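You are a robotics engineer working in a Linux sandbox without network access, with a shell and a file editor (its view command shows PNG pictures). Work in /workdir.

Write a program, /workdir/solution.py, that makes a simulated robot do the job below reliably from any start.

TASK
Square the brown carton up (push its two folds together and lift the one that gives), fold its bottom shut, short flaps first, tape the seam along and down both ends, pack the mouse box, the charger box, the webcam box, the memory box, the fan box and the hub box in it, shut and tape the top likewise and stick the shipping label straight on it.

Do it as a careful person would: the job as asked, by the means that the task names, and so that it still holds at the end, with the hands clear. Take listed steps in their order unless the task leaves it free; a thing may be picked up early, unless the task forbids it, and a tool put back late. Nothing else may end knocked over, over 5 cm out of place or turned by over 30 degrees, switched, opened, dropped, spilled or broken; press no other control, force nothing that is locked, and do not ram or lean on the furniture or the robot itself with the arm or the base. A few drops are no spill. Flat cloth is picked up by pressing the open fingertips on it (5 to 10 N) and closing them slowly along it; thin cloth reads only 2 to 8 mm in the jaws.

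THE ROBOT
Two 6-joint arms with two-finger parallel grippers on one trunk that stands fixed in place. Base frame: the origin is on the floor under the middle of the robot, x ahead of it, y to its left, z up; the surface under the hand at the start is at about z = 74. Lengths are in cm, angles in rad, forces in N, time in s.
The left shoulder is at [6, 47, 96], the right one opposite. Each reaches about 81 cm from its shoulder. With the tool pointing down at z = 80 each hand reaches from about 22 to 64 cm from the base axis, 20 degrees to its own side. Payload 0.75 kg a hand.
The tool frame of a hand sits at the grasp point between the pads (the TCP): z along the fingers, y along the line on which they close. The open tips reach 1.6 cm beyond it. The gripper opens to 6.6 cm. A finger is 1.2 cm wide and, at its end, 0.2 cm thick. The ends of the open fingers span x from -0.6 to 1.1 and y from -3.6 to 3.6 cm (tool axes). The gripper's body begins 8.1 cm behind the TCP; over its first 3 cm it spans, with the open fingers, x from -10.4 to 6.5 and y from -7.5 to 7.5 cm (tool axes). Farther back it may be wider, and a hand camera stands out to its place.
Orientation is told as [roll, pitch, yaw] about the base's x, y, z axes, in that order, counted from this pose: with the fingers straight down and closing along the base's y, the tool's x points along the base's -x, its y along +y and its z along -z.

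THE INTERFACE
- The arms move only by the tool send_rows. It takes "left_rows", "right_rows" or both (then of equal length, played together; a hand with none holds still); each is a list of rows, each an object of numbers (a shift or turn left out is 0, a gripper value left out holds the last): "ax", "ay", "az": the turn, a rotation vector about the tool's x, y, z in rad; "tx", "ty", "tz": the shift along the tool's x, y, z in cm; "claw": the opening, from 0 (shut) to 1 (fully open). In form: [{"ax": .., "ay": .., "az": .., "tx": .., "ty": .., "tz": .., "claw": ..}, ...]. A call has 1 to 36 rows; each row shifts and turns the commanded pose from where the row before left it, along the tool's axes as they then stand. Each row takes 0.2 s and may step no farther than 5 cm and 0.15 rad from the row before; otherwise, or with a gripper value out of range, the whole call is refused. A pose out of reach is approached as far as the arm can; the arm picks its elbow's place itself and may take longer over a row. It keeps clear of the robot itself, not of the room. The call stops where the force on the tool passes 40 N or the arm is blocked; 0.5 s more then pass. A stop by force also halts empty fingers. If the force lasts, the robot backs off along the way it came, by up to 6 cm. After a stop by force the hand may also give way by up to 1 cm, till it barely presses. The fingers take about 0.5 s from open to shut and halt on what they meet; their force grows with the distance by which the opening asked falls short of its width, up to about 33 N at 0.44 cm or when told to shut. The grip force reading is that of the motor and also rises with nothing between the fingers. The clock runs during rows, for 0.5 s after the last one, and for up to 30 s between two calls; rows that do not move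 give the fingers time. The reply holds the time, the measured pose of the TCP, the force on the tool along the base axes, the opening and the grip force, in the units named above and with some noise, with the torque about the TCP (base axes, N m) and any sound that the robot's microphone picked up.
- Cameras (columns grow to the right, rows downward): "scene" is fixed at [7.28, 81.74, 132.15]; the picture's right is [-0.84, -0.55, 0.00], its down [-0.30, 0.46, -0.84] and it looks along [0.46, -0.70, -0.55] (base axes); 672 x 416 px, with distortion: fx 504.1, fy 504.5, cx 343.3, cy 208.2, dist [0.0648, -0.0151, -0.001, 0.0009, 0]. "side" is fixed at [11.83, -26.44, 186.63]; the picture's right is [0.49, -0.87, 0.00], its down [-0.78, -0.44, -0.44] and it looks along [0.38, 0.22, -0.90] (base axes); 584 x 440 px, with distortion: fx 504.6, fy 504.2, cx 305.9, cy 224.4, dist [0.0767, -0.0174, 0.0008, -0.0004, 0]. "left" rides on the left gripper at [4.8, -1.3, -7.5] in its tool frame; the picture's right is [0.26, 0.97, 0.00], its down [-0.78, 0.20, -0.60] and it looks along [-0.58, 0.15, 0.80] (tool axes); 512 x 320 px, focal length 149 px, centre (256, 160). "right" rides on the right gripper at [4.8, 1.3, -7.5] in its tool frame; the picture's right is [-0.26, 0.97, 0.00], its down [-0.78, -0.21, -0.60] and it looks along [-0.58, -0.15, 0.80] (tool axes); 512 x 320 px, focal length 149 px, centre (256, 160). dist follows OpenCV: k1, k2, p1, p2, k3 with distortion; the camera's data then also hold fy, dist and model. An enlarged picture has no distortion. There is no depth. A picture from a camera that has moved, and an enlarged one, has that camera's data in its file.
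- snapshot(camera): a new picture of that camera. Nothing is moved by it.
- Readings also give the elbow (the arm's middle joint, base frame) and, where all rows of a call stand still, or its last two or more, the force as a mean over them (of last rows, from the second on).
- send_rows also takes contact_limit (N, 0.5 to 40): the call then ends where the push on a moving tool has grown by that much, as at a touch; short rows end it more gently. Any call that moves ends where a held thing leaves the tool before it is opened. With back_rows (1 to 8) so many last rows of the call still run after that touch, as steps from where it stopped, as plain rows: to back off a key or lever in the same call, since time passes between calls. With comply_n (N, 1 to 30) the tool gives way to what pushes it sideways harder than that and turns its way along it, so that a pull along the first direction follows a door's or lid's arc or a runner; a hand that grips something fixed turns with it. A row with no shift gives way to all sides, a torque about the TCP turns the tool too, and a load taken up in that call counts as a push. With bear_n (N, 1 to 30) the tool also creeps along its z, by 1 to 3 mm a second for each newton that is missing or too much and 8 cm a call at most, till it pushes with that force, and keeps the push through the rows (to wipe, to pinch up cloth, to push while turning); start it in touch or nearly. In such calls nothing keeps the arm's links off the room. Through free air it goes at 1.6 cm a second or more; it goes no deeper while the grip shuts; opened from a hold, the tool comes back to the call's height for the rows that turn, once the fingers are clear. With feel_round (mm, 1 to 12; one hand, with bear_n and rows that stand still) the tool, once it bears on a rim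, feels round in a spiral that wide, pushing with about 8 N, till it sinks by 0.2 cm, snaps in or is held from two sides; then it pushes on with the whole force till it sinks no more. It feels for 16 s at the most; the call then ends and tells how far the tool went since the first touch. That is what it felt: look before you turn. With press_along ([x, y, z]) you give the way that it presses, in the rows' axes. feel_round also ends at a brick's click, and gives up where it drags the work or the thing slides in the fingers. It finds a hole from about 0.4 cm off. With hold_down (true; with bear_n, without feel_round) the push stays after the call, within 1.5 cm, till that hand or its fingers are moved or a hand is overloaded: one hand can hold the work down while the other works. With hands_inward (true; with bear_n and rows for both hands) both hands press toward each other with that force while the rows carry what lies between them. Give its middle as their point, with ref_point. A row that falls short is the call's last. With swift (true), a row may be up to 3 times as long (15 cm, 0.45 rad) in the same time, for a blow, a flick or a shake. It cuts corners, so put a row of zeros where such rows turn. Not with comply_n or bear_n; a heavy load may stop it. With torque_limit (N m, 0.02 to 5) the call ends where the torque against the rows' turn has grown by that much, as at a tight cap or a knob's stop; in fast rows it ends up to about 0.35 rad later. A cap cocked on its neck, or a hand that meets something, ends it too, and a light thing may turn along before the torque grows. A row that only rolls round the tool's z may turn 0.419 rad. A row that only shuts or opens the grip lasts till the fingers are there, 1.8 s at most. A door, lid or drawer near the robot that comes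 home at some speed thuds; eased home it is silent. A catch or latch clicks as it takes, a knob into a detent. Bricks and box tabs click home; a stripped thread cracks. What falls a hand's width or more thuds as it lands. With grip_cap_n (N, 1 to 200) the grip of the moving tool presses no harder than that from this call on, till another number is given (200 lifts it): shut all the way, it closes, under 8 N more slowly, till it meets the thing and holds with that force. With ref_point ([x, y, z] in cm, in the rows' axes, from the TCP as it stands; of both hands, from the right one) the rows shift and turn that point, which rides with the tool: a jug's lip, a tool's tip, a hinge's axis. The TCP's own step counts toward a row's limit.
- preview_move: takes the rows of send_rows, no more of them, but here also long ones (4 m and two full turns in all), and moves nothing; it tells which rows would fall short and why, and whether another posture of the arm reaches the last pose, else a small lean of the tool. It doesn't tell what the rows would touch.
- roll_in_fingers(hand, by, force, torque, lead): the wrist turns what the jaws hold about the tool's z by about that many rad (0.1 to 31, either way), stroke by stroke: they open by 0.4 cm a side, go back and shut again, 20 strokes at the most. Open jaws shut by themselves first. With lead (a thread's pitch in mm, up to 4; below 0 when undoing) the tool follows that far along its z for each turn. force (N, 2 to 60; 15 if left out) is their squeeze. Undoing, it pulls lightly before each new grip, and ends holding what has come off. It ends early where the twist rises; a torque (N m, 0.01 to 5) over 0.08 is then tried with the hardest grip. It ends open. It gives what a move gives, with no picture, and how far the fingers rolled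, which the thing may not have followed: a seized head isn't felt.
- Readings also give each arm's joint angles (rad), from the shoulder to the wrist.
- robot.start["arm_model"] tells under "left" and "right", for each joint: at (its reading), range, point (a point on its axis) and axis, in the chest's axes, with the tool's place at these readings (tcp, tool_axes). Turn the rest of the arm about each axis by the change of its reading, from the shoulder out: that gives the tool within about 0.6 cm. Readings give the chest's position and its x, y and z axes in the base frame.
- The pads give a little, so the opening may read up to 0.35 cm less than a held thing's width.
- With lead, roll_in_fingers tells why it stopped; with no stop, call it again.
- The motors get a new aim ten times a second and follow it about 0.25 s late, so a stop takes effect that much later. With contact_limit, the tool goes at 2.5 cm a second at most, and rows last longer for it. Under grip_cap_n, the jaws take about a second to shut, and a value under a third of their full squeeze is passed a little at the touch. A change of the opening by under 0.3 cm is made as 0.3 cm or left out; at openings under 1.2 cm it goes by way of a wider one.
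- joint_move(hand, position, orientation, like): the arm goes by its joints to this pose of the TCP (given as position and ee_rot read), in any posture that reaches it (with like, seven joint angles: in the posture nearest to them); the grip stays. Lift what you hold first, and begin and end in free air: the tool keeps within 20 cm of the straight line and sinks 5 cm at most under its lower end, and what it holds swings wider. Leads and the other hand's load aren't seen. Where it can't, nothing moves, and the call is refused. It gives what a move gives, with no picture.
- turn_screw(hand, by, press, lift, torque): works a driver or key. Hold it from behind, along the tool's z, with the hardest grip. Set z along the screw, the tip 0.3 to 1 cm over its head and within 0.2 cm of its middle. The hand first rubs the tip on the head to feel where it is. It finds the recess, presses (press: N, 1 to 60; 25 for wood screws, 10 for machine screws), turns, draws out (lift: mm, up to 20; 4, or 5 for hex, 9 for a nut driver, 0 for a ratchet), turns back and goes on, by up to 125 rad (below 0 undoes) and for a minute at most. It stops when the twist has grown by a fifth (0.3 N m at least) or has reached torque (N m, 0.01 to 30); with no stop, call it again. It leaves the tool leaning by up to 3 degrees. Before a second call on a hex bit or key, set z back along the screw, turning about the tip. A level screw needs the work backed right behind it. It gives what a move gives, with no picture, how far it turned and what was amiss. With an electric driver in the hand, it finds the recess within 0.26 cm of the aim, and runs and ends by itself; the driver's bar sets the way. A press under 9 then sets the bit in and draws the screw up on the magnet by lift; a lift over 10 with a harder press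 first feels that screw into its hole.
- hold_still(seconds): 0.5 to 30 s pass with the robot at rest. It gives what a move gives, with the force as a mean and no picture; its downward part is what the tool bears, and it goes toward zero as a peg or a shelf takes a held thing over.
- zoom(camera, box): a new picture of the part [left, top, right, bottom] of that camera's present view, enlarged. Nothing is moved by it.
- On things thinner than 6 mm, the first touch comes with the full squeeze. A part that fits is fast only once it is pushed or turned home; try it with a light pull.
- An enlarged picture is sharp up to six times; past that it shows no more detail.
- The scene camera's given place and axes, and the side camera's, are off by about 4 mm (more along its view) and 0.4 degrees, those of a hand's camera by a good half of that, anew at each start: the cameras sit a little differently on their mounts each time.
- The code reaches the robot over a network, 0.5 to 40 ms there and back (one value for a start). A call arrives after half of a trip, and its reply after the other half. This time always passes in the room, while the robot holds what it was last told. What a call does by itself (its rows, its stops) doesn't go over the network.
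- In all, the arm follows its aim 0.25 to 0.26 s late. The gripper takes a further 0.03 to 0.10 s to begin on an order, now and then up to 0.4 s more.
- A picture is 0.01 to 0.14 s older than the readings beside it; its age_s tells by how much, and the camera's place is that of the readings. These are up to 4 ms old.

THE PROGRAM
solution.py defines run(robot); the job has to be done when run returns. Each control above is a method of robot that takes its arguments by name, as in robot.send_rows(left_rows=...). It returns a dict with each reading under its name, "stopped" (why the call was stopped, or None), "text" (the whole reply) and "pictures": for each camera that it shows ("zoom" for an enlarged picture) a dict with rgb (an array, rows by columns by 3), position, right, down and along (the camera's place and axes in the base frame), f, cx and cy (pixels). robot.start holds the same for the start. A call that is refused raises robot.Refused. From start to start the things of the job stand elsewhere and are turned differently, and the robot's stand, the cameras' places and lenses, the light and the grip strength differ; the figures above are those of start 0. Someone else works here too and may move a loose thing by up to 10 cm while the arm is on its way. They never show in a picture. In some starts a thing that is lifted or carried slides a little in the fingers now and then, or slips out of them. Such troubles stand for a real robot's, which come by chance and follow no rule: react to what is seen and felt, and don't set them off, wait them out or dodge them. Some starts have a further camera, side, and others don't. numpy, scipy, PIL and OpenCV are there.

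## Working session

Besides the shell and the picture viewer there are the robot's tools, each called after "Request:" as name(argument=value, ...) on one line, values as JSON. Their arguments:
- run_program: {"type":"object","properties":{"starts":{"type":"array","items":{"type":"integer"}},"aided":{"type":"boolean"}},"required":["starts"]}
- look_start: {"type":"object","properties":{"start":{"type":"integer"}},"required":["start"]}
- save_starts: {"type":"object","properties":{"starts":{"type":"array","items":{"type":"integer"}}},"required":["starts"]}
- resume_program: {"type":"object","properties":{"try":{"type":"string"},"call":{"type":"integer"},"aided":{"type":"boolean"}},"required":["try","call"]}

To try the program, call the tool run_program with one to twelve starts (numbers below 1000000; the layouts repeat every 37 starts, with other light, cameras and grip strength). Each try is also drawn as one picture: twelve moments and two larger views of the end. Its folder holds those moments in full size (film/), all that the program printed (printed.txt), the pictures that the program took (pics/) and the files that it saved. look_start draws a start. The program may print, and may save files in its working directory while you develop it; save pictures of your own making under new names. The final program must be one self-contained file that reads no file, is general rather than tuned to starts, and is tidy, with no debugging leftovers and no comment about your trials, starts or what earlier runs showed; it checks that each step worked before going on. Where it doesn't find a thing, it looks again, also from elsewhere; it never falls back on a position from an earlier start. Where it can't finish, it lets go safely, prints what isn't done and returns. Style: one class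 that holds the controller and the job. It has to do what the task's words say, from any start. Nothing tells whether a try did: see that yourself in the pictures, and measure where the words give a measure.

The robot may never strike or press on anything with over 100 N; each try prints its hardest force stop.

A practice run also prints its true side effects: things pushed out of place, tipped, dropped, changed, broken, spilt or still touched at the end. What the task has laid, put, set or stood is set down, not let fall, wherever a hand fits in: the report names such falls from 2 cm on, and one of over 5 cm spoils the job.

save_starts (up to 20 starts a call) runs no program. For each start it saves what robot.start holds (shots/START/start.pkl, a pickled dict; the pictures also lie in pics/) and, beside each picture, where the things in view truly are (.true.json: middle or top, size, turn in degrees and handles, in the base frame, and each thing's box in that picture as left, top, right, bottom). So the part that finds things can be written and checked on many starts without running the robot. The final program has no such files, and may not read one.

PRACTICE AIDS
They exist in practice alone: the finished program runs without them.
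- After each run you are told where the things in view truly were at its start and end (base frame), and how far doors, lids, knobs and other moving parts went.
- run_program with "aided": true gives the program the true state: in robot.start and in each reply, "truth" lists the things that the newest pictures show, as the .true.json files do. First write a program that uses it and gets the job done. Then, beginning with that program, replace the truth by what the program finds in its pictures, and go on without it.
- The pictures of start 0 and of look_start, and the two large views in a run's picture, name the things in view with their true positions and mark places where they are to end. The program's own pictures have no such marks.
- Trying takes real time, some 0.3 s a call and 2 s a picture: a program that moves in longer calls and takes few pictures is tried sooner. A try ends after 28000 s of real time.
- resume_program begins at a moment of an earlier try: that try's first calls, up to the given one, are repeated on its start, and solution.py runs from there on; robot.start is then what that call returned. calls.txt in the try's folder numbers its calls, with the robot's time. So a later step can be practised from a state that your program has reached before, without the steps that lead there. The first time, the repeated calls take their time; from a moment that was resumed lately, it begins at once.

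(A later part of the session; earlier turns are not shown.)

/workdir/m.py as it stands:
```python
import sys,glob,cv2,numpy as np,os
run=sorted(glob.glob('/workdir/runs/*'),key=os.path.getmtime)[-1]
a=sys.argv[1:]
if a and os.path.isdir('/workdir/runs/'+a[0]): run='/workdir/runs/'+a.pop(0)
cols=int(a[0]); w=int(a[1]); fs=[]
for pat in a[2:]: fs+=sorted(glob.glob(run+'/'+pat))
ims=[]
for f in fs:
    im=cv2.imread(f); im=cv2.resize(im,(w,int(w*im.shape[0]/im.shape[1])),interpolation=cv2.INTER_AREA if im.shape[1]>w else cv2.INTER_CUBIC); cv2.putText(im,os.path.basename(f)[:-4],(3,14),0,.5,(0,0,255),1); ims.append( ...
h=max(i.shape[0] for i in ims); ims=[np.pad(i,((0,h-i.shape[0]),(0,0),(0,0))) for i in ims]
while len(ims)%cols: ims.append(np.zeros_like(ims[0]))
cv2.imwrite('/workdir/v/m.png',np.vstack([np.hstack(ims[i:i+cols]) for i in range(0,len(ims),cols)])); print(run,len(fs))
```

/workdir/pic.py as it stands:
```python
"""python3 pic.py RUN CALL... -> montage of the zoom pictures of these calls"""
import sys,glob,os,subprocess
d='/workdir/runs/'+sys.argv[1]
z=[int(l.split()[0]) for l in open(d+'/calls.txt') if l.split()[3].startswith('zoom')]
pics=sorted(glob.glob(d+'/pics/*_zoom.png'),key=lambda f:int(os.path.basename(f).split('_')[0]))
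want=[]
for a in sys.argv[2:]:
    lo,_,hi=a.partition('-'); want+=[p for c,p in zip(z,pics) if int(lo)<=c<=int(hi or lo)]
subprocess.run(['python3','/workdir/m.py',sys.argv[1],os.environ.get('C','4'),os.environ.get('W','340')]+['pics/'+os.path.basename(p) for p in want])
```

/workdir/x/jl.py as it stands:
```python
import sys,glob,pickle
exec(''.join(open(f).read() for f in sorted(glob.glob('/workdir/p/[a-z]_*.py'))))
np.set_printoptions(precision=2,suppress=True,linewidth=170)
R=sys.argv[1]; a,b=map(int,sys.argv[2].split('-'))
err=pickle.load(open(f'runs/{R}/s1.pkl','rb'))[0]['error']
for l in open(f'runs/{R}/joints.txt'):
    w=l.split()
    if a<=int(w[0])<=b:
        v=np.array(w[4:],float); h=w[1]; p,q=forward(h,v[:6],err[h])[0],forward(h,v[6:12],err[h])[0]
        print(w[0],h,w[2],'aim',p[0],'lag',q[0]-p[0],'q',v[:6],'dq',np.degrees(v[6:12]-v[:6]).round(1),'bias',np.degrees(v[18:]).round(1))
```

View /workdir/runs/132_start435/film.png

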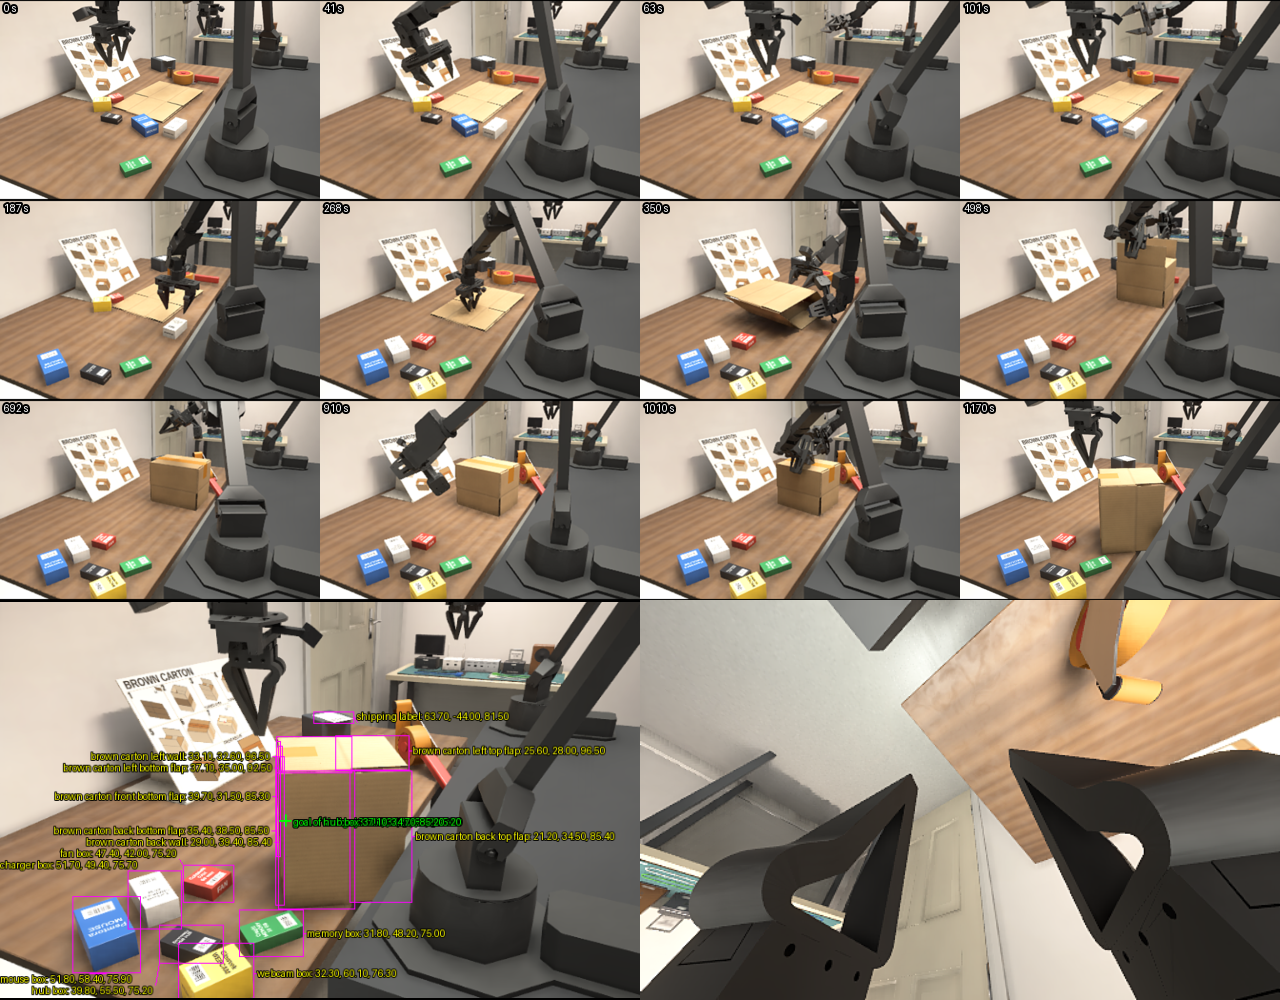

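```bash
cd /workdir && sed -n '/^STEP 5/,$p' runs/132_start435/log.txt | cut -c1-230 | head -70; python3 x/jl.py 132_start435 345-358 | cut -c1-150; python3 pic.py 132_start435 349-381
```

```text
STEP 5 shut and tape the bottom  call 268 t 487 real 571
   273 spot carton tube [37.53 -6.08 87.1 ] yaw -0.3 [ 1. 86. 95.  0.  0.] q0.79 c0.69 moved 0.4 | err [0.68 0.27 0.  ] 0.7 bab=0 bat=-0 baw=90 frb=-0 leb=86 lew=90 rib=85 riw=90 | hover:1286 close_long_flaps:1800 tape_seam:2066
   278 spot carton tube [37.61 -6.54 87.1 ] yaw -0.3 [ 1. 90. 90. 90. 90.] q0.77 c0.46 moved 0.5 | err [ 0.46 -0.08  0.  ] 0.7 bab=90 bat=-0 baw=89 frb=90 frt=2 leb=90 lew=91 rib=90 riw=91 | close_long_flaps:1805 tape_seam:2066
   284 spot carton tube [38.14 -7.46 87.1 ] yaw 0.2 [-2. 90. 90. 90. 90.] q0.77 c0.48 moved 1.1 | err [ 1.5 -0.1  0. ] 1.2 bab=89 baw=89 frb=90 frt=7 leb=90 lew=91 rib=90 riw=91 | check_seam:1816 close_long_flaps:1812 tape_seam:20
   288 spot gun gun [ 42.63 -26.83  76.9 ] yaw 2.2 q0.95 c0.17 moved 0.3 | err [0.83 0.37 0.  ] 1.2 tilt 0 | hover:1286 close_in:1294 grip_gun:1933
   291 spot gun gun [ 42.7  -26.85  76.9 ] yaw 2.2 q0.98 c0.21 moved 0.1 | err [0.9  0.35 0.  ] 1.2 tilt 0 | close_in:1297 grip_gun:1933 take_gun:1962
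   297 gauge gun slid [-0.08  0.13 -0.25] [1.  0.8 0.4] w 2.18 | err [0.6  0.65 0.08] -6.8 tilt 92 | gauge_gun:1978 tape_seam:2069
   298 spot carton tube [38.2  -7.73 87.1 ] yaw 0.1 [-2. 90. 90. 90. 90.] q0.95 c0.47 moved 0.3 | err [ 1.54 -0.37  0.  ] 1.1 bab=89 baw=89 frb=90 leb=90 lew=91 rib=90 | tape_seam:2070
    302 heard: rip
   307 gauge gun slid [-1.42  0.05 -0.25] [-1.9  4.7 -2.2] w 2.69 | err [0.38 0.78 1.95] 26.0 tilt 92 | gauge_gun:1978 tape_end:2026 tape_seam:2071
    309 heard: rip
   312 gauge gun slid [-0.07 -0.08  0.16] [-1.  -1.3 -1.7] w 2.81 | err [0.53 0.63 2.05] 12.7 tilt 92 | gauge_gun:1978 tape_end:2026 tape_seam:2071
    313 heard: rip
    314 heard: rip
   317 gauge gun slid [-0.06 -0.11  0.08] [ 0.1 -0.8 -2.3] w 2.91 | err [0.46 0.55 2.32] 7.3 tilt 92 | gauge_gun:1978 tape_end:2026 tape_seam:2071
    318 heard: rip
    319 heard: rip
   322 gauge gun slid [ 0.53 -0.09  0.05] [-0.3 -1.2  1.1] w 2.18 | err [0.52 0.46 2.32] -6.0 tilt 92 | gauge_gun:1978 tape_end:2034 tape_seam:2071
    324 heard: rip
    326 heard: rip
   327 spot carton tube [38.15 -7.72 87.1 ] yaw 0.2 [-2. 90. 90. 90. 90.] q0.98 c0.47 moved 0.0 | err [ 1.62 -0.26  0.  ] 1.2 bab=89 baw=89 frb=90 leb=90 lew=91 rib=90 | tape_seam:2077
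    328 heard: rip
    329 heard: rip, rip, rip
    335 heard: rip
    336 heard: rip
   341 gauge gun slid [0.58 0.07 0.12] [ 0.6 -0.2  0.2] w 2.87 | err [0.65 0.08 0.04] 0.7 tilt 91 | gauge_gun:1978 tape_end:2026 tape_seam:2084
    342 heard: rip, rip
    343 heard: rip, rip
   346 gauge gun slid [-0.19 -0.08  0.1 ] [ 0.8  0.2 -1.1] w 2.81 | err [0.57 0.04 0.06] 1.7 tilt 92 | gauge_gun:1978 tape_end:2034 tape_seam:2084
    347 heard: snap
   352 gauge gun slid [-0.15 -0.03  0.1 ] [0.1 3.1 0.2] w 2.18 | err [0.44 0.07 1.  ] 5.1 tilt 91 | gauge_gun:1978 put_gun_back:1983 tape_seam:2088
  STOPPED 353 stopped in row 23 (right hand): the held thing left the tool; the commanded pose is now the measured one
ERROR 5 353 RuntimeError('the arm stopped short (stopped in row 23 (right hand): the held thing left the tool; the commanded pose is now the measured one)') ['tape_seam:2088', 'put_gun_back:1985', 'move_gun:1966', 'move:1075', 'he
RECOVER 353
   360 MISS gun gun [ 68.48 -42.2   76.9 ] yaw -71.4 q0.75 c0.04 moved 32.9 | err [ 38.48 -19.4   -1.2 ] -52.4 tilt 90 | <genexpr>:1245 spot_fallen:1246 find_fallen:1276
   360 MISS gun gun [ 30.42 -18.46  77.8 ] yaw 41.1 q0.49 c0.06 moved 12.2 | err [ 0.42  4.34 -0.3 ] 60.1 tilt 90 | <genexpr>:1245 spot_fallen:1246 find_fallen:1276
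   360 MISS gun gun [ 47.93 -57.42  80.1 ] yaw 100.9 q0.69 c0.08 moved 31.9 | err [ 17.93 -34.62   2.  ] 119.9 tilt 90 | <genexpr>:1245 spot_fallen:1246 find_fallen:1276
   360 spot gun gun [ 50.37 -49.01  81.4 ] yaw 68.9 q0.98 c0.05 moved 24.9 | err [ 20.37 -26.21   3.3 ] 87.9 tilt 90 | <genexpr>:1245 spot_fallen:1246 find_fallen:1276
   363 spot carton tube [37.93 -6.13 87.1 ] yaw -1.6 [-2. 90. 90. 90. 90.] q0.82 c0.56 moved 1.6 | err [ 1.13 -0.48  0.  ] -0.6 bab=90 bat=1 baw=89 frb=90 leb=90 lew=91 rib=90 riw=91 | recover:2237 recover:2372 <genexpr>:2256
STEP 5 shut and tape the bottom  call 363 t 636 real 743
   368 spot carton tube [37.7  -5.44 87.1 ] yaw -1.8 [-2. 90. 90. 90. 90.] q0.67 c0.58 moved 0.7 | err [0.88 0.21 0.  ] -0.8 bab=90 baw=89 frb=90 leb=90 lew=91 rib=90 riw=91 | hover:1286 close_long_flaps:1800 tape_seam:2066
   373 spot carton tube [37.92 -5.25 87.1 ] yaw -0.6 [-2. 90. 90. 90. 90.] q0.74 c0.50 moved 0.3 | err [1.17 0.3  0.  ] 0.4 bab=90 baw=89 frb=90 frt=0 leb=90 lew=91 rib=90 riw=91 | close_long_flaps:1805 tape_seam:2066
   380 MISS gun gun [ 39.23 -26.91  76.9 ] yaw -13.5 q0.56 c-0.04 moved 0.4 | err [ 9.03 -4.01 -1.4 ] 5.5 tilt 90 | hover:1286 close_in:1294 grip_gun:1933
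   382 MISS gun gun [ 46.06 -24.94  76.9 ] yaw 147.0 q0.50 c0.10 moved 6.8 | err [15.86 -2.04 -1.4 ] 166.0 tilt 90 | hover:1286 close_in:1294 grip_gun:1933
   419 MISS gun gun [ 24.93 -11.04  76.9 ] yaw 98.8 q0.33 c0.07 moved 21.3 | err [-6.57 12.96 -1.6 ] 139.8 tilt 90 | <genexpr>:1259 hover:1286 close_in:1294
ERROR 5 419 RuntimeError('the gun is not to be seen') ['tape_seam:2067', 'take_gun:1962', 'grip_gun:1933', 'close_in:1294', 'hover:1286', 'find:1262']
RECOVER 419
   427 spot carton tube [39.45 -3.64 87.1 ] yaw -4.1 [-2. 90. 90. 90. 90.] q0.83 c0.59 moved 2.2 | err [ 1.01 -0.49  0.  ] -0.1  | recover:2237 recover:2372 <genexpr>:2256
STEP 5 shut and tape the bottom  call 427 t 754 real 824
   432 spot carton tube [39.24 -2.99 87.1 ] yaw -4.0 [-2. 90. 90. 90. 90.] q0.73 c0.59 moved 0.7 | err [0.8  0.16 0.  ] -0.0 bab=90 baw=89 frb=90 leb=90 lew=91 rib=90 riw=91 | hover:1286 close_long_flaps:1800 tape_seam:2066
   437 spot carton tube [39.46 -2.94 87.1 ] yaw -3.7 [-2. 90. 90. 90. 90.] q0.79 c0.35 moved 0.2 | err [0.97 0.21 0.  ] 0.3 bab=90 bat=2 baw=89 frb=90 frt=-1 leb=90 lew=91 rib=90 riw=91 | close_long_flaps:1805 tape_seam:2066
   444 MISS gun gun [ 40.26 -28.64  76.9 ] yaw 1.4 q0.41 c0.05 moved 2.1 | err [ 8.86 -4.24 -1.8 ] 43.4 tilt 87 | hover:1286 close_in:1294 grip_gun:1933
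   446 MISS gun gun [30.24 -9.38 76.9 ] yaw 75.6 q0.77 c0.15 moved 19.6 | err [-1.16 15.02 -1.8 ] 117.6 tilt 87 | hover:1286 close_in:1294 grip_gun:1933
   483 MISS gun gun [15.58 20.32 76.9 ] yaw 52.1 q0.44 c0.23 moved 52.7 | err [-15.22  47.72  -1.5 ] 87.1 tilt 90 | <genexpr>:1259 hover:1286 close_in:1294
ERROR 5 483 RuntimeError('the gun is not to be seen') ['tape_seam:2067', 'take_gun:1962', 'grip_gun:1933', 'close_in:1294', 'hover:1286', 'find:1262']
RECOVER 483
   491 spot carton tube [41.18 -0.47 87.1 ] yaw -6.6 [-2. 90. 90. 90. 90.] q0.84 c0.55 moved 3.0 | err [ 1.18 -0.3   0.  ] 0.4  | recover:2237 recover:2372 <genexpr>:2256
STEP 5 shut and tape the bottom  call 491 t 872 real 902
   496 spot carton tube [40.85 -0.   87.1 ] yaw -7.3 [-2. 90. 90. 90. 90.] q0.71 c0.64 moved 0.6 | err [0.76 0.18 0.  ] -0.3 bab=90 bat=1 baw=89 frb=90 leb=90 lew=91 rib=90 riw=91 | hover:1286 close_long_flaps:1800 tape_seam:2066
   501 spot carton tube [41.13  0.05 87.1 ] yaw -6.7 [-2. 90. 90. 90. 90.] q0.77 c0.47 moved 0.3 | err [1.12 0.22 0.  ] 0.3 bab=90 bat=1 baw=89 frb=90 frt=-1 leb=90 lew=91 rib=90 riw=91 | close_long_flaps:1805 tape_seam:2066
   508 MISS gun gun [ 38.97 -26.61  76.9 ] yaw -23.2 q0.37 c0.10 moved 0.5 | err [ 7.97  0.99 -1.7 ] 12.8 tilt 89 | hover:1286 close_in:1294 grip_gun:1933
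   510 MISS gun gun [ 23.75 -27.86  76.9 ] yaw 52.4 q0.37 c0.13 moved 15.8 | err [-7.25 -0.26 -1.7 ] 87.4 tilt 89 | hover:1286 close_in:1294 grip_gun:1933
   547 MISS gun gun [ 32.3  -32.72  76.9 ] yaw -68.7 q0.45 c0.30 moved 9.4 | err [ 1.3  -4.82 -1.6 ] -27.7 tilt 90 | <genexpr>:1259 hover:1286 close_in:1294
ERROR 5 547 RuntimeError('the gun is not to be seen') ['tape_seam:2067', 'take_gun:1962', 'grip_gun:1933', 'close_in:1294', 'hover:1286', 'find:1262']
RECOVER 547
   555 spot carton tube [42.84  3.41 87.1 ] yaw -9.7 [-2. 90. 90. 90. 90.] q0.82 c0.55 moved 3.8 | err [ 1.2  -0.27  0.  ] 0.3  | recover:2237 recover:2372 <genexpr>:2256
STEP 5 shut and tape the bottom  call 555 t 990 real 985
   560 spot carton tube [42.5   3.79 87.1 ] yaw -10.8 [-2. 90. 90. 90. 90.] q0.72 c0.64 moved 0.5 | err [0.7  0.13 0.  ] -0.8 bab=90 bat=2 baw=89 frb=90 leb=90 lew=91 rib=90 riw=91 | hover:1286 close_long_flaps:1800 tape_seam:2066
   565 spot carton tube [42.85  3.47 87.1 ] yaw -10.0 [-2. 90. 90. 90. 90.] q0.78 c0.49 moved 0.5 | err [ 1.16 -0.21  0.  ] 0.0 bab=90 bat=2 baw=89 frb=90 frt=-1 leb=90 lew=91 rib=90 riw=91 | close_long_flaps:1805 tape_seam:2066
   572 MISS gun gun [ 39.28 -26.47  76.9 ] yaw -14.7 q0.30 c0.05 moved 0.3 | err [ 8.18  1.83 -1.7 ] 26.3 tilt 90 | hover:1286 close_in:1294 grip_gun:1933
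347 right move aim [ 17.08  -7.61 121.52] lag [-0.14 -0.17  0.31] q [ 1.05 -0.45  2.13  1.71  0.54  0.58] dq [ 0.3 -0.6  0.1  0.2 -0.6  0.9] bias [-0.
348 left move aim [ 36.08   9.62 101.31] lag [ 0.   -0.05 -0.38] q [-0.6   0.12  1.89 -1.18  0.89  0.21] dq [ 0.   0.5  0.  -0.2  0.1  0.1] bias [ 0. 
349 right move aim [ 45.57 -23.45 118.01] lag [-0.49 -0.25  0.39] q [0.08 0.16 1.61 1.54 1.53 1.61] dq [-0.3 -1.2  1.2  0.5  0.1 -0.7] bias [-0.  0.  
350 right move aim [ 46.08 -25.76 118.82] lag [-0.06 -0.27  0.09] q [0.02 0.14 1.61 1.54 1.55 0.75] dq [-0.4 -0.2  0.4  0.4  0.4  1. ] bias [-0.  0.  
353 right move aim [ 35.84 -27.75  95.53] lag [0. 0. 0.] q [0.29 0.57 1.43 0.56 2.07 0.51] dq [0. 0. 0. 0. 0. 0.] bias [0. 0. 0. 0. 0. 0.]
354 left move aim [ 35.94  13.97 103.8 ] lag [-0.06 -0.04  0.61] q [-0.5   0.02  1.93 -1.12  1.01  0.18] dq [ 0.1 -0.5 -0.1 -0.7  0.3  0.5] bias [0. 0
355 left move aim [ 35.96  18.17 110.51] lag [-0.07  0.15  0.66] q [-0.38 -0.1   1.84 -1.01  1.21  0.02] dq [ 0.3 -0.8  0.  -0.5  0.   0. ] bias [0. 0
356 right grip aim [ 35.84 -27.75  95.53] lag [0.   0.   0.55] q [0.29 0.57 1.43 0.56 2.07 0.51] dq [ 0.  -0.9  0.   0.   0.   0.2] bias [0. 0. 0. 0. 
358 right travel aim [ 29.38 -53.91 106.63] lag [-0.33 -0.05  0.36] q [-0.3  -0.4   1.95  0.    1.6   0.  ] dq [-0.9 -1.2  0.3  0.7 -0.1 -0.7] bias [0
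/workdir/runs/132_start435 14
```

View /workdir/v/m.png

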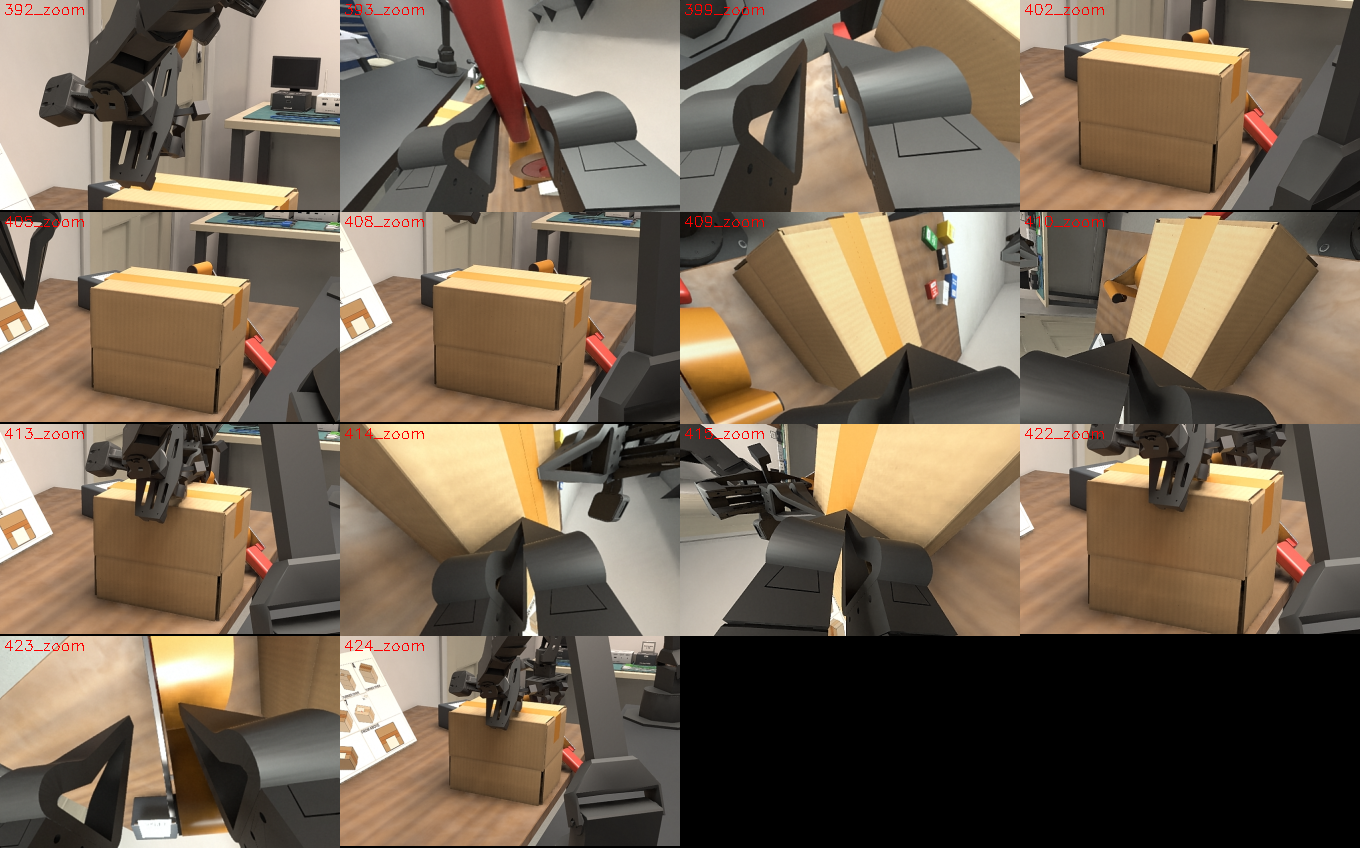

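```bash
cd /workdir && ls -d runs/*_start* | while read d; do [ -f $d/log.txt ] && grep -q "STEP 5 " $d/log.txt && echo $d; done | wc -l; grep -H "ERROR.*left the tool" runs/*/log.txt | sed -E "s/RuntimeError\('the arm stopped short \(stopped in//; s/the held thing.*one\)'\)//" | cut -c1-220; grep -l "left the tool" runs/*/printed.txt | tr '\n' ' '
```

```text
158
runs/086_start2/log.txt:ERROR 5 280  row 2 (right hand):  ['tape_seam:1766', 'tape_end:1720', 'settle:942']
runs/086_start30/log.txt:ERROR 1 107  row 1 (left hand):  ['make_room:1332', 'move_box:1324', 'set_box_down:1308', 'approach:1043', 'travel:1034']
runs/088_start17/log.txt:ERROR 1 96  row 1 (left hand):  ['make_room:1361', 'move_box:1353', 'set_box_down:1337', 'approach:1062', 'travel:1051']
runs/088_start22/log.txt:ERROR 8 450  row 3 (left hand):  ['pack:1378', 'take_box:1325', 'move:980']
runs/092_start24/log.txt:ERROR 8 645  row 3 (left hand):  ['pack:1398', 'take_box:1345', 'move:992']
runs/093_start18/log.txt:ERROR 1 78  row 3 (left hand):  ['make_room:1392', 'move_box:1383', 'take_box:1356', 'move:1004']
runs/093_start18/log.txt:ERROR 1 127  row 10 (left hand):  ['make_room:1392', 'move_box:1384', 'set_box_down:1368', 'approach:1086', 'travel:1075']
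runs/093_start20/log.txt:ERROR 12 552  row 3 (left hand):  ['pack:1409', 'take_box:1356', 'move:1004']
runs/096_start116/log.txt:ERROR 5 303  row 22 (right hand):  ['tape_seam:1938', 'put_gun_back:1837', 'move_gun:1819', 'move:1027', 'heed:930']
runs/096_start116/log.txt:ERROR 5 327  row 6 (right hand):  ['tape_seam:1918', 'take_gun:1816', 'move_gun:1819', 'move:1027', 'heed:930']
runs/096_start117/log.txt:ERROR 1 102  row 3 (left hand):  ['make_room:1432', 'move_box:1423', 'take_box:1395', 'move:1027', 'heed:930']
runs/096_start118/log.txt:ERROR 8 344  row 3 (left hand):  ['pack:1449', 'take_box:1395', 'move:1027', 'heed:930']
runs/098_start210/log.txt:ERROR 1 96  row 3 (left hand):  ['make_room:1435', 'move_box:1426', 'take_box:1398', 'move:1027', 'heed:930']
runs/099_start215/log.txt:ERROR 12 601  row 3 (left hand):  ['pack:1462', 'take_box:1408', 'move:1027', 'heed:930']
runs/099_start221/log.txt:ERROR 8 408  row 3 (left hand):  ['pack:1462', 'take_box:1408', 'move:1027', 'heed:930']
runs/099_start231/log.txt:ERROR 1 82  row 3 (left hand):  ['make_room:1445', 'move_box:1436', 'take_box:1408', 'move:1027', 'heed:930']
runs/099_start252/log.txt:ERROR 16 706  row 21 (right hand):  ['tape_seam:1938', 'take_gun:1836', 'move_gun:1839', 'move:1027', 'heed:930']
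runs/105_start231/log.txt:ERROR 8 477  row 4 (left hand):  ['pack:1496', 'approach:1136', 'travel:1125', 'heed:941']
runs/110_start252/log.txt:ERROR 13 650  row 3 (left hand):  ['pack:1537', 'take_box:1456', 'move:1061', 'heed:957']
runs/113_start310/log.txt:ERROR 5 276  row 5 (right hand):  ['tape_seam:2042', 'take_gun:1939', 'move_gun:1942', 'move:1062', 'heed:958']
runs/113_start310/log.txt:ERROR 16 748  row 15 (right hand):  ['tape_seam:2042', 'take_gun:1939', 'move_gun:1942', 'move:1062', 'heed:958']
runs/116_start313/log.txt:ERROR 16 753  row 5 (right hand):  ['tape_seam:2045', 'take_gun:1942', 'move_gun:1945', 'move:1062', 'heed:958']
runs/116_start315/log.txt:ERROR 1 152  row 1 (left hand):  ['make_room:1529', 'move_box:1521', 'set_box_down:1475', 'lower_box:1483', 'lower:1067', 'move:1062', 'heed:958']
runs/116_start317/log.txt:ERROR 9 467  row 15 (left hand):  ['pack:1555', 'approach:1158', 'travel:1147', 'heed:958']
runs/118_start324/log.txt:ERROR 16 787  row 6 (right hand):  ['tape_seam:2048', 'take_gun:1945', 'move_gun:1948', 'move:1062', 'heed:958']
runs/118_start329/log.txt:ERROR 13 633  row 3 (left hand):  ['pack:1552', 'take_box:1460', 'move:1062', 'heed:958']
runs/122_start336/log.txt:ERROR 12 578  row 3 (left hand):  ['pack:1550', 'take_box:1460', 'move:1062', 'heed:958']
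runs/122_start345/log.txt:ERROR 1 97  row 3 (left hand):  ['make_room:1529', 'move_box:1520', 'take_box:1460', 'move:1062', 'heed:958']
runs/122_start345/log.txt:ERROR 11 608  row 3 (left hand):  ['pack:1550', 'take_box:1460', 'move:1062', 'heed:958']
runs/122_start347/log.txt:ERROR 16 715  row 6 (right hand):  ['tape_seam:2048', 'take_gun:1945', 'move_gun:1948', 'move:1062', 'heed:958']
runs/128_start419/log.txt:ERROR 9 488  row 3 (left hand):  ['pack:1565', 'take_box:1475', 'move:1075', 'heed:965']
runs/129_start422/log.txt:ERROR 9 506  row 3 (left hand):  ['pack:1565', 'take_box:1475', 'move:1075', 'heed:965']
runs/129_start430/log.txt:ERROR 11 595  row 3 (left hand):  ['pack:1565', 'take_box:1475', 'move:1075', 'heed:965']
runs/132_start434/log.txt:ERROR 12 608  row 3 (left hand):  ['pack:1565', 'take_box:1475', 'move:1075', 'heed:965']
runs/132_start434/log.txt:ERROR 13 723  row 3 (left hand):  ['pack:1565', 'take_box:1475', 'move:1075', 'heed:965']
runs/132_start435/log.txt:ERROR 5 353  row 23 (right hand):  ['tape_seam:2088', 'put_gun_back:1985', 'move_gun:1966', 'move:1075', 'heed:965']
runs/086_start2/printed.txt runs/086_start30/printed.txt runs/088_start17/printed.txt runs/088_start22/printed.txt runs/092_start24/printed.txt runs/093_start18/printed.txt runs/093_start20/printed.txt runs/096_start116/printed.txt runs/096_start117/printed.txt runs/096_start118/printed.txt runs/097_start206/printed.txt runs/098_start210/printed.txt runs/099_start215/printed.txt runs/099_start221/printed.txt runs/099_start231/printed.txt runs/099_start252/printed.txt runs/105_start231/printed.txt runs/110_start252/printed.txt runs/113_start310/printed.txt runs/116_start313/printed.txt runs/116_start315/printed.txt runs/116_start317/printed.txt runs/118_start324/printed.txt runs/118_start329/printed.txt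 runs/122_start336/printed.txt runs/122_start345/printed.txt runs/122_start347/printed.txt runs/127_start405/printed.txt runs/128_start419/printed.txt runs/129_start422/printed.txt runs/129_start430/printed.txt runs/132_start434/printed.txt runs/132_start435/printed.txt 
```

```bash
cd /workdir && sed -n '/^STEP 9/,$p' runs/132_start440/log.txt | cut -c1-220 | head -48; python3 pic.py 132_start440 494-520
```

```text
STEP 9 pack the fan box  call 416 t 719 real 766
   419 spot fan fan [53.44 40.86 75.2 ] yaw 64.7 q0.90 c0.59 moved 0.2 | err [ 0.34 -0.54  0.  ] -0.3 tilt 0 | hover:1286 close_in:1294 take_box:1462
   425 MISS fan fan [56.99 41.93 75.2 ] yaw 66.4 q0.59 c0.15 moved 3.7 | err [-2.01  0.43  0.  ] -1.6 tilt 0 | close_in:1297 take_box:1462 pack:1565
   427 spot fan fan [59.23 40.96 75.2 ] yaw -22.9 q0.93 c0.72 moved 5.8 | err [ 0.23 -0.54  0.  ] -0.9 tilt 0 | close_in:1297 take_box:1462 pack:1565
   431 spot fan fan [59.19 41.03 75.2 ] yaw -23.2 q0.94 c0.29 moved 0.1 | err [ 0.19 -0.47  0.  ] -1.2 tilt 0 | hover:1286 close_in:1294 take_box:1462
   437 spot fan fan [59.21 41.02 75.2 ] yaw -23.7 q0.94 c0.49 moved 0.0 | err [ 0.21 -0.48  0.  ] -1.7 tilt 0 | close_in:1297 take_box:1462 pack:1565
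   444 spot carton crate [37.79  5.89 79.2 ] yaw -1.4 [  0.   0.   0. -88. -90.] q0.95 c0.39 moved 0.0 | err [ 0.1  -0.36  0.  ] -1.4 bab=90 bat=-88 baw=89 leb=90 let=1 lew=91 rit=0 riw=91 | pack:1571
   447 gauge fan slid [-0.15 -0.   -0.1 ] [-0.1 -0.4 -0.1] w 5.22 | err [ 0.01 -0.43  0.08] -0.7 tilt 25 | pack:1573
STEP 10 pack the memory box  call 468 t 774 real 806
   471 spot memory memory [50.52 53.62 75.  ] yaw 119.3 q1.00 c0.76 moved 0.2 | err [ 0.52 -0.38  0.  ] -0.7 tilt 0 | hover:1286 close_in:1294 take_box:1462
   477 spot memory memory [50.54 53.58 75.  ] yaw 119.3 q0.97 c0.76 moved 0.1 | err [ 0.54 -0.42  0.  ] -0.7 tilt 0 | close_in:1297 take_box:1462 pack:1565
   483 spot carton crate [37.81  5.82 79.2 ] yaw -1.3 [  0.   0.   0. -88. -90.] q0.94 c0.30 moved 0.1 | err [ 0.12 -0.43  0.  ] -1.3 bab=90 bat=-88 baw=89 let=1 lew=91 rib=90 rit=0 riw=91 | pack:1571
   486 gauge memory slid [-0.02 -0.04 -0.49] [ 0.8  3.6 -1.1] w 4.03 | err [-0.08 -0.29 -0.12] 0.4 tilt 25 | pack:1573
ERROR 10 506 RuntimeError('the memory box does not lie at its place in the carton') ['pack:1589', 'check_packed:1614']
RECOVER 506
   513 spot carton crate [37.83  6.   79.2 ] yaw -1.3 [  0.   0.  -0. -88. -90.] q0.98 c0.41 moved 0.2 | err [ 0.14 -0.25  0.  ] -1.3 bat=-88 baw=89 frt=-90 let=1 rib=90 rit=0 riw=91 | recover:2237 recover:2372 <genexpr>
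STEP 10 pack the memory box  call 513 t 818 real 834
   516 spot memory memory [31.4   4.73 75.8 ] yaw 88.8 q1.00 c0.40 moved 0.3 | err [ 0.1  -0.27  0.1 ] -0.2 tilt 0 | hover:1286 close_in:1294 take_box:1462
ERROR 10 517 RuntimeError('the left hand is held up') ['pack:1561', 'move_box:1535', 'take_box:1462', 'close_in:1296', 'settle:1025']
RECOVER 517
   526 spot carton crate [35.93  5.86 79.2 ] yaw -0.3 [  0.  -1.  27. -87. -90.] q0.99 c0.42 moved 1.9 | err [ 0.09 -0.29  0.  ] -1.3 bat=-88 baw=89 frt=-89 let=-1 lew=91 rit=27 riw=91 | recover:2237 recover:2372 <genexp
STEP 10 pack the memory box  call 526 t 842 real 853
   529 MISS memory memory [28.86  7.44 75.8 ] yaw 91.6 q0.85 c-0.02 moved 3.7 | err [3.66 3.34 0.1 ] -0.4 tilt 0 | hover:1286 close_in:1294 take_box:1462
   531 MISS memory memory [25.18  4.11 75.8 ] yaw 85.2 q0.87 c0.20 moved 6.2 | err [-0.02  0.01  0.1 ] -6.8 tilt 0 | hover:1286 close_in:1294 take_box:1462
   571 MISS memory memory [36.   56.75 75.  ] yaw 169.6 q0.65 c0.09 moved 52.2 | err [10.8  52.65 -0.7 ] -12.4 tilt 0 | <genexpr>:1245 spot_fallen:1246 hover:1286
   571 MISS memory memory [25.05  3.78 75.9 ] yaw 96.3 q0.73 c0.13 moved 6.4 | err [-0.15 -0.32  0.2 ] 4.3 tilt 0 | <genexpr>:1245 spot_fallen:1246 hover:1286
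   571 MISS memory memory [26.06  3.57 78.2 ] yaw 83.3 q0.77 c0.12 moved 5.5 | err [ 0.86 -0.53  2.5 ] -8.7 tilt 0 | <genexpr>:1245 spot_fallen:1246 hover:1286
   571 MISS memory memory [23.4   2.46 79.5 ] yaw -3.4 q0.71 c0.02 moved 8.3 | err [-1.8  -1.64  3.8 ] -5.4 tilt 0 | <genexpr>:1245 spot_fallen:1246 hover:1286
   571 MISS memory memory [26.45  3.72 76.08] yaw -92.8 q0.94 c0.13 moved 5.0 | err [ 1.25 -0.38  0.38] -4.8 tilt 0 | <genexpr>:1245 spot_fallen:1246 hover:1286
   571 MISS memory memory [16.42 49.96 78.72] yaw -53.1 q0.86 c0.23 moved 47.7 | err [-8.78 45.86  3.02] 34.9 tilt 0 | <genexpr>:1245 spot_fallen:1246 hover:1286
   571 MISS memory memory [36.45 54.31 75.07] yaw 59.8 q1.00 c0.05 moved 49.8 | err [11.25 50.21 -0.63] -32.2 tilt 0 | <genexpr>:1245 spot_fallen:1246 hover:1286
   571 MISS memory memory [59.39 52.22 76.04] yaw -57.9 q0.97 c0.08 moved 55.1 | err [34.19 48.12  0.34] 30.1 tilt 0 | <genexpr>:1245 spot_fallen:1246 hover:1286
   571 MISS memory memory [36.03 52.56 74.96] yaw 60.2 q1.00 c0.09 moved 48.1 | err [10.83 48.46 -0.74] -31.8 tilt 0 | <genexpr>:1245 spot_fallen:1246 hover:1286
   571 MISS memory memory [26.43 31.64 77.13] yaw 36.8 q0.90 c0.08 moved 27.4 | err [ 1.23 27.54  1.43] 34.8 tilt 0 | <genexpr>:1245 spot_fallen:1246 hover:1286
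ERROR 10 571 RuntimeError('the memory is not to be seen') ['pack:1561', 'move_box:1535', 'take_box:1462', 'close_in:1294', 'hover:1286', 'find:1262']
RECOVER 571
   579 spot carton crate [34.19  5.43 79.2 ] yaw 1.9 [  0.   1.  24. -86. -90.] q0.99 c0.41 moved 1.8 | err [ 0.15 -0.22  0.  ] -1.1 bat=-88 | recover:2237 recover:2372 <genexpr>:2256
   582 spot carton crate [34.14  5.41 79.2 ] yaw 2.2 [  0.   1.  24. -86. -90.] q0.91 c0.51 moved 0.1 | err [ 0.15 -0.24  0.  ] -0.8 bat=-88 baw=89 frt=-89 let=-1 rib=90 rit=24 riw=91 | hover:1286 fetch_carton:2218 recov
   589 spot carton crate [37.28  6.04 79.18] yaw -0.5 [  0.   1.  25. -86. -90.] q0.86 c0.47 moved 0.2 | err [ 0.11 -0.31 -0.03] -0.5 bat=-88 baw=89 frb=90 frt=-89 let=-1 rib=90 rit=25 riw=91 | fetch_carton:2223 recover:
STEP 10 pack the memory box  call 590 t 986 real 968
   593 MISS memory memory [29.84  2.55 75.8 ] yaw 92.5 q0.75 c-0.05 moved 2.7 | err [ 3.74 -1.45  0.1 ] -0.5 tilt 0 | hover:1286 close_in:1294 take_box:1462
   595 MISS memory memory [25.81  3.61 75.8 ] yaw 98.0 q0.76 c0.18 moved 5.7 | err [-0.29 -0.39  0.1 ] 5.0 tilt 0 | hover:1286 close_in:1294 take_box:1462
   633 MISS memory memory [29.53  7.06 75.  ] yaw -6.5 q0.89 c0.02 moved 3.0 | err [ 3.43  3.06 -0.7 ] -9.5 tilt 0 | <genexpr>:1245 spot_fallen:1246 hover:1286
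   633 spot memory memory [36.61 55.8  75.9 ] yaw 61.9 q0.96 c0.06 moved 51.3 | err [10.51 51.8   0.2 ] -31.1 tilt 0 | <genexpr>:1245 spot_fallen:1246 hover:1286
   633 MISS memory memory [28.51 34.48 78.2 ] yaw 11.5 q0.64 c0.06 moved 29.9 | err [ 2.41 30.48  2.5 ] 8.5 tilt 0 | <genexpr>:1245 spot_fallen:1246 hover:1286
   633 MISS memory memory [23.98 12.2  79.5 ] yaw 177.2 q0.73 c0.00 moved 10.5 | err [-2.12  8.2   3.8 ] -5.8 tilt 0 | <genexpr>:1245 spot_fallen:1246 hover:1286
   633 MISS memory memory [28.46  5.94 76.09] yaw 49.7 q1.00 c0.06 moved 3.2 | err [2.36 1.94 0.39] -43.3 tilt 0 | <genexpr>:1245 spot_fallen:1246 hover:1286
   633 MISS memory memory [26.85  0.73 77.9 ] yaw -116.2 q0.95 c0.04 moved 6.1 | err [ 0.75 -3.27  2.2 ] -29.2 tilt 0 | <genexpr>:1245 spot_fallen:1246 hover:1286
/workdir/runs/132_start440 5
```

View /workdir/v/m.png

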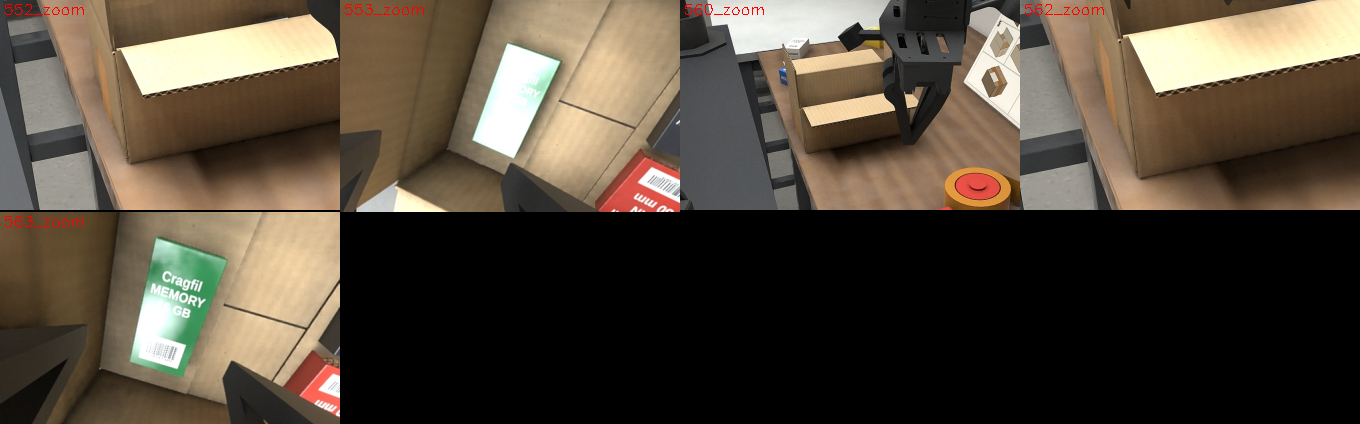

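```bash
cd /workdir && for r in 096_start116 099_start252 113_start310 116_start313 118_start324 122_start347 086_start2; do echo == $r; grep -A7 "left the tool.*take_gun\|left the tool.*put_gun_back\|left the tool.*tape_end" runs/$r/log.txt | grep -E "gun gun|^ERROR" | cut -c1-150 | head -7; tail -1 runs/$r/printed.txt | cut -c1-100; done; sed -n '/^STEP 19/,$p' runs/132_start442/log.txt | cut -c1-200 | head -8;  python3 pic.py 132_start442 764-768
```

```text
== 096_start116
ERROR 5 303 RuntimeError('the arm stopped short (stopped in row 22 (right hand): the held thing left the tool; the commanded pose is now the measured 
   311 spot gun gun [ 35.42 -46.36  76.9 ] yaw 32.8 q0.96 c0.62 moved 15.3 | err [0.12 0.34 0.  ] 0.8 tilt 0 | find_fallen:1207 free_hand:2051 recover
ERROR 5 327 RuntimeError('the arm stopped short (stopped in row 6 (right hand): the held thing left the tool; the commanded pose is now the measured o
Trouble: the arm stopped short (stopped in row 6 (right hand): the held thing left the tool; the com
== 099_start252
ERROR 16 706 RuntimeError('the arm stopped short (stopped in row 21 (right hand): the held thing left the tool; the commanded pose is now the measured
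   714 MISS gun gun [ 16.72 -16.37  76.9 ] yaw -91.8 q0.71 c0.01 moved 12.8 | err [-5.98  0.43 -4.4 ] -77.8 tilt 90 | find_fallen:1210 free_hand:2073 
   714 MISS gun gun [ 21.98 -17.77  77.8 ] yaw 160.1 q0.63 c0.14 moved 7.3 | err [-0.72 -0.97 -3.5 ] 174.1 tilt 90 | find_fallen:1210 free_hand:2073 r
Not done: shut and tape the top; peel the label off; lay it on the carton; press it down; take the h
== 113_start310
ERROR 5 276 RuntimeError('the arm stopped short (stopped in row 5 (right hand): the held thing left the tool; the commanded pose is now the measured o
   286 spot gun gun [ 42.82 -30.79  76.9 ] yaw -8.9 q0.93 c0.30 moved 1.4 | err [0.02 0.31 0.  ] 0.1 tilt 0 | <genexpr>:1232 spot_fallen:1233 find_fal
   286 spot gun gun [ 42.77 -30.68  77.8 ] yaw -8.7 q0.92 c0.34 moved 1.4 | err [-0.03  0.42  0.9 ] 0.3 tilt 0 | <genexpr>:1232 spot_fallen:1233 find_
   286 spot gun gun [ 42.71 -30.27  80.1 ] yaw -8.7 q0.72 c0.29 moved 1.4 | err [-0.09  0.83  3.2 ] 0.3 tilt 0 | <genexpr>:1232 spot_fallen:1233 find_
   286 MISS gun gun [ 42.68 -29.99  81.4 ] yaw -7.5 q0.66 c0.25 moved 1.5 | err [-0.12  1.11  4.5 ] 1.5 tilt 0 | <genexpr>:1232 spot_fallen:1233 find_
ERROR 16 748 RuntimeError('the arm stopped short (stopped in row 15 (right hand): the held thing left the tool; the commanded pose is now the measured
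   758 MISS gun gun [ 34.05 -36.15  76.9 ] yaw 12.2 q0.77 c0.24 moved 8.4 | err [-0.05  0.25  0.  ] 0.2 tilt 0 | <genexpr>:1232 spot_fallen:1233 find_
Trouble: the arm stopped short (stopped in row 15 (right hand): the held thing left the tool; the co
== 116_start313
ERROR 16 753 RuntimeError('the arm stopped short (stopped in row 5 (right hand): the held thing left the tool; the commanded pose is now the measured 
   763 spot gun gun [ 43.24 -33.62  76.9 ] yaw 3.2 q0.92 c0.49 moved 1.2 | err [0.14 0.08 0.  ] 0.2 tilt 0 | <genexpr>:1232 spot_fallen:1233 find_fall
   763 spot gun gun [ 42.97 -33.49  77.8 ] yaw 3.5 q0.83 c0.50 moved 1.0 | err [-0.13  0.21  0.9 ] 0.5 tilt 0 | <genexpr>:1232 spot_fallen:1233 find_f
   763 MISS gun gun [ 42.29 -33.25  80.1 ] yaw 5.0 q0.54 c0.47 moved 0.6 | err [-0.81  0.45  3.2 ] 2.0 tilt 0 | <genexpr>:1232 spot_fallen:1233 find_f
   763 MISS gun gun [ 42.03 -32.98  81.4 ] yaw 2.6 q0.51 c0.36 moved 0.9 | err [-1.07  0.72  4.5 ] -0.4 tilt 0 | <genexpr>:1232 spot_fallen:1233 find_
Trouble: the arm stopped short (stopped in row 5 (right hand): the held thing left the tool; the com
== 118_start324
ERROR 16 787 RuntimeError('the arm stopped short (stopped in row 6 (right hand): the held thing left the tool; the commanded pose is now the measured 
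   797 spot gun gun [ 40.4  -28.07  76.9 ] yaw 0.8 q0.88 c0.59 moved 1.1 | err [0.7  0.23 0.  ] -0.2 tilt 0 | <genexpr>:1232 spot_fallen:1233 find_fal
   797 spot gun gun [ 40.15 -27.85  77.8 ] yaw 1.3 q0.80 c0.57 moved 0.9 | err [0.45 0.45 0.9 ] 0.3 tilt 0 | <genexpr>:1232 spot_fallen:1233 find_fall
   797 spot gun gun [ 39.48 -27.43  80.1 ] yaw 3.4 q0.65 c0.48 moved 1.0 | err [-0.22  0.87  3.2 ] 2.4 tilt 0 | <genexpr>:1232 spot_fallen:1233 find_f
   797 spot gun gun [ 39.3 -26.7  81.4] yaw 1.0 q0.66 c0.40 moved 1.1 | err [-0.4  1.6  4.5] 0.0 tilt 0 | <genexpr>:1232 spot_fallen:1233 find_fallen:
Trouble: the arm stopped short (stopped in row 6 (right hand): the held thing left the tool; the com
== 122_start347
ERROR 16 715 RuntimeError('the arm stopped short (stopped in row 6 (right hand): the held thing left the tool; the commanded pose is now the measured 
   725 spot gun gun [ 40.13 -33.02  76.9 ] yaw -8.3 q0.95 c0.46 moved 1.6 | err [-0.07 -0.02  0.  ] -0.3 tilt 0 | <genexpr>:1232 spot_fallen:1233 find
   725 spot gun gun [ 40.16 -32.91  77.8 ] yaw -8.2 q0.90 c0.47 moved 1.4 | err [-0.04  0.09  0.9 ] -0.2 tilt 0 | <genexpr>:1232 spot_fallen:1233 find
   725 spot gun gun [ 40.38 -32.67  80.1 ] yaw -6.9 q0.74 c0.45 moved 1.2 | err [0.18 0.33 3.2 ] 1.1 tilt 0 | <genexpr>:1232 spot_fallen:1233 find_fal
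   725 spot gun gun [ 40.44 -32.59  81.4 ] yaw -7.1 q0.66 c0.41 moved 1.1 | err [0.24 0.41 4.5 ] 0.9 tilt 0 | <genexpr>:1232 spot_fallen:1233 find_fal
Trouble: the roller finds no hold on the end of the carton
== 086_start2
ERROR 5 280 RuntimeError('the arm stopped short (stopped in row 2 (right hand): the held thing left the tool; the commanded pose is now the measured o
Not done: shut and tape the bottom; turn the carton over; spread its long flaps; pack the hub box; p
STEP 19 press it down  call 757 t 1207 real 1174
   760 spot carton crate [37.56 -4.91 79.2 ] yaw -0.6 [ 2. 90. 90. 90. 90.] q0.92 c0.45 moved 0.3 | err [ 0.52 -0.05  0.  ] 0.4 bat=90 baw=88 frb=90 frt=90 leb=90 let=90 lew=92 rit=90 riw=92 | hover:1
   767 spot carton crate [37.53 -4.66 79.2 ] yaw -0.4 [ 2. 90. 90. 90. 90.] q0.96 c0.26 moved 0.3 | err [0.52 0.19 0.  ] 0.6 bab=90 bat=90 baw=88 frb=90 frt=90 leb=90 let=90 lew=92 | press_label:2153
   768 MISS label label [40.35 -6.62 84.55] yaw 7.9 q0.67 c0.24 moved 3.5 | err [3.05 2.18 0.05] 7.9 | press_label:2154
ERROR 19 768 RuntimeError('the label does not lie straight on the carton') ['press_label:2156']
RECOVER 768
   776 spot carton crate [37.55 -4.67 79.2 ] yaw -0.3 [ 2. 90. 90. 90. 90.] q0.95 c0.30 moved 0.0 | err [0.54 0.19 0.  ] 0.7  | recover:2237 recover:2372 <genexpr>:2256
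STEP 19 press it down  call 776 t 1248 real 1199
/workdir/runs/132_start442 2
```

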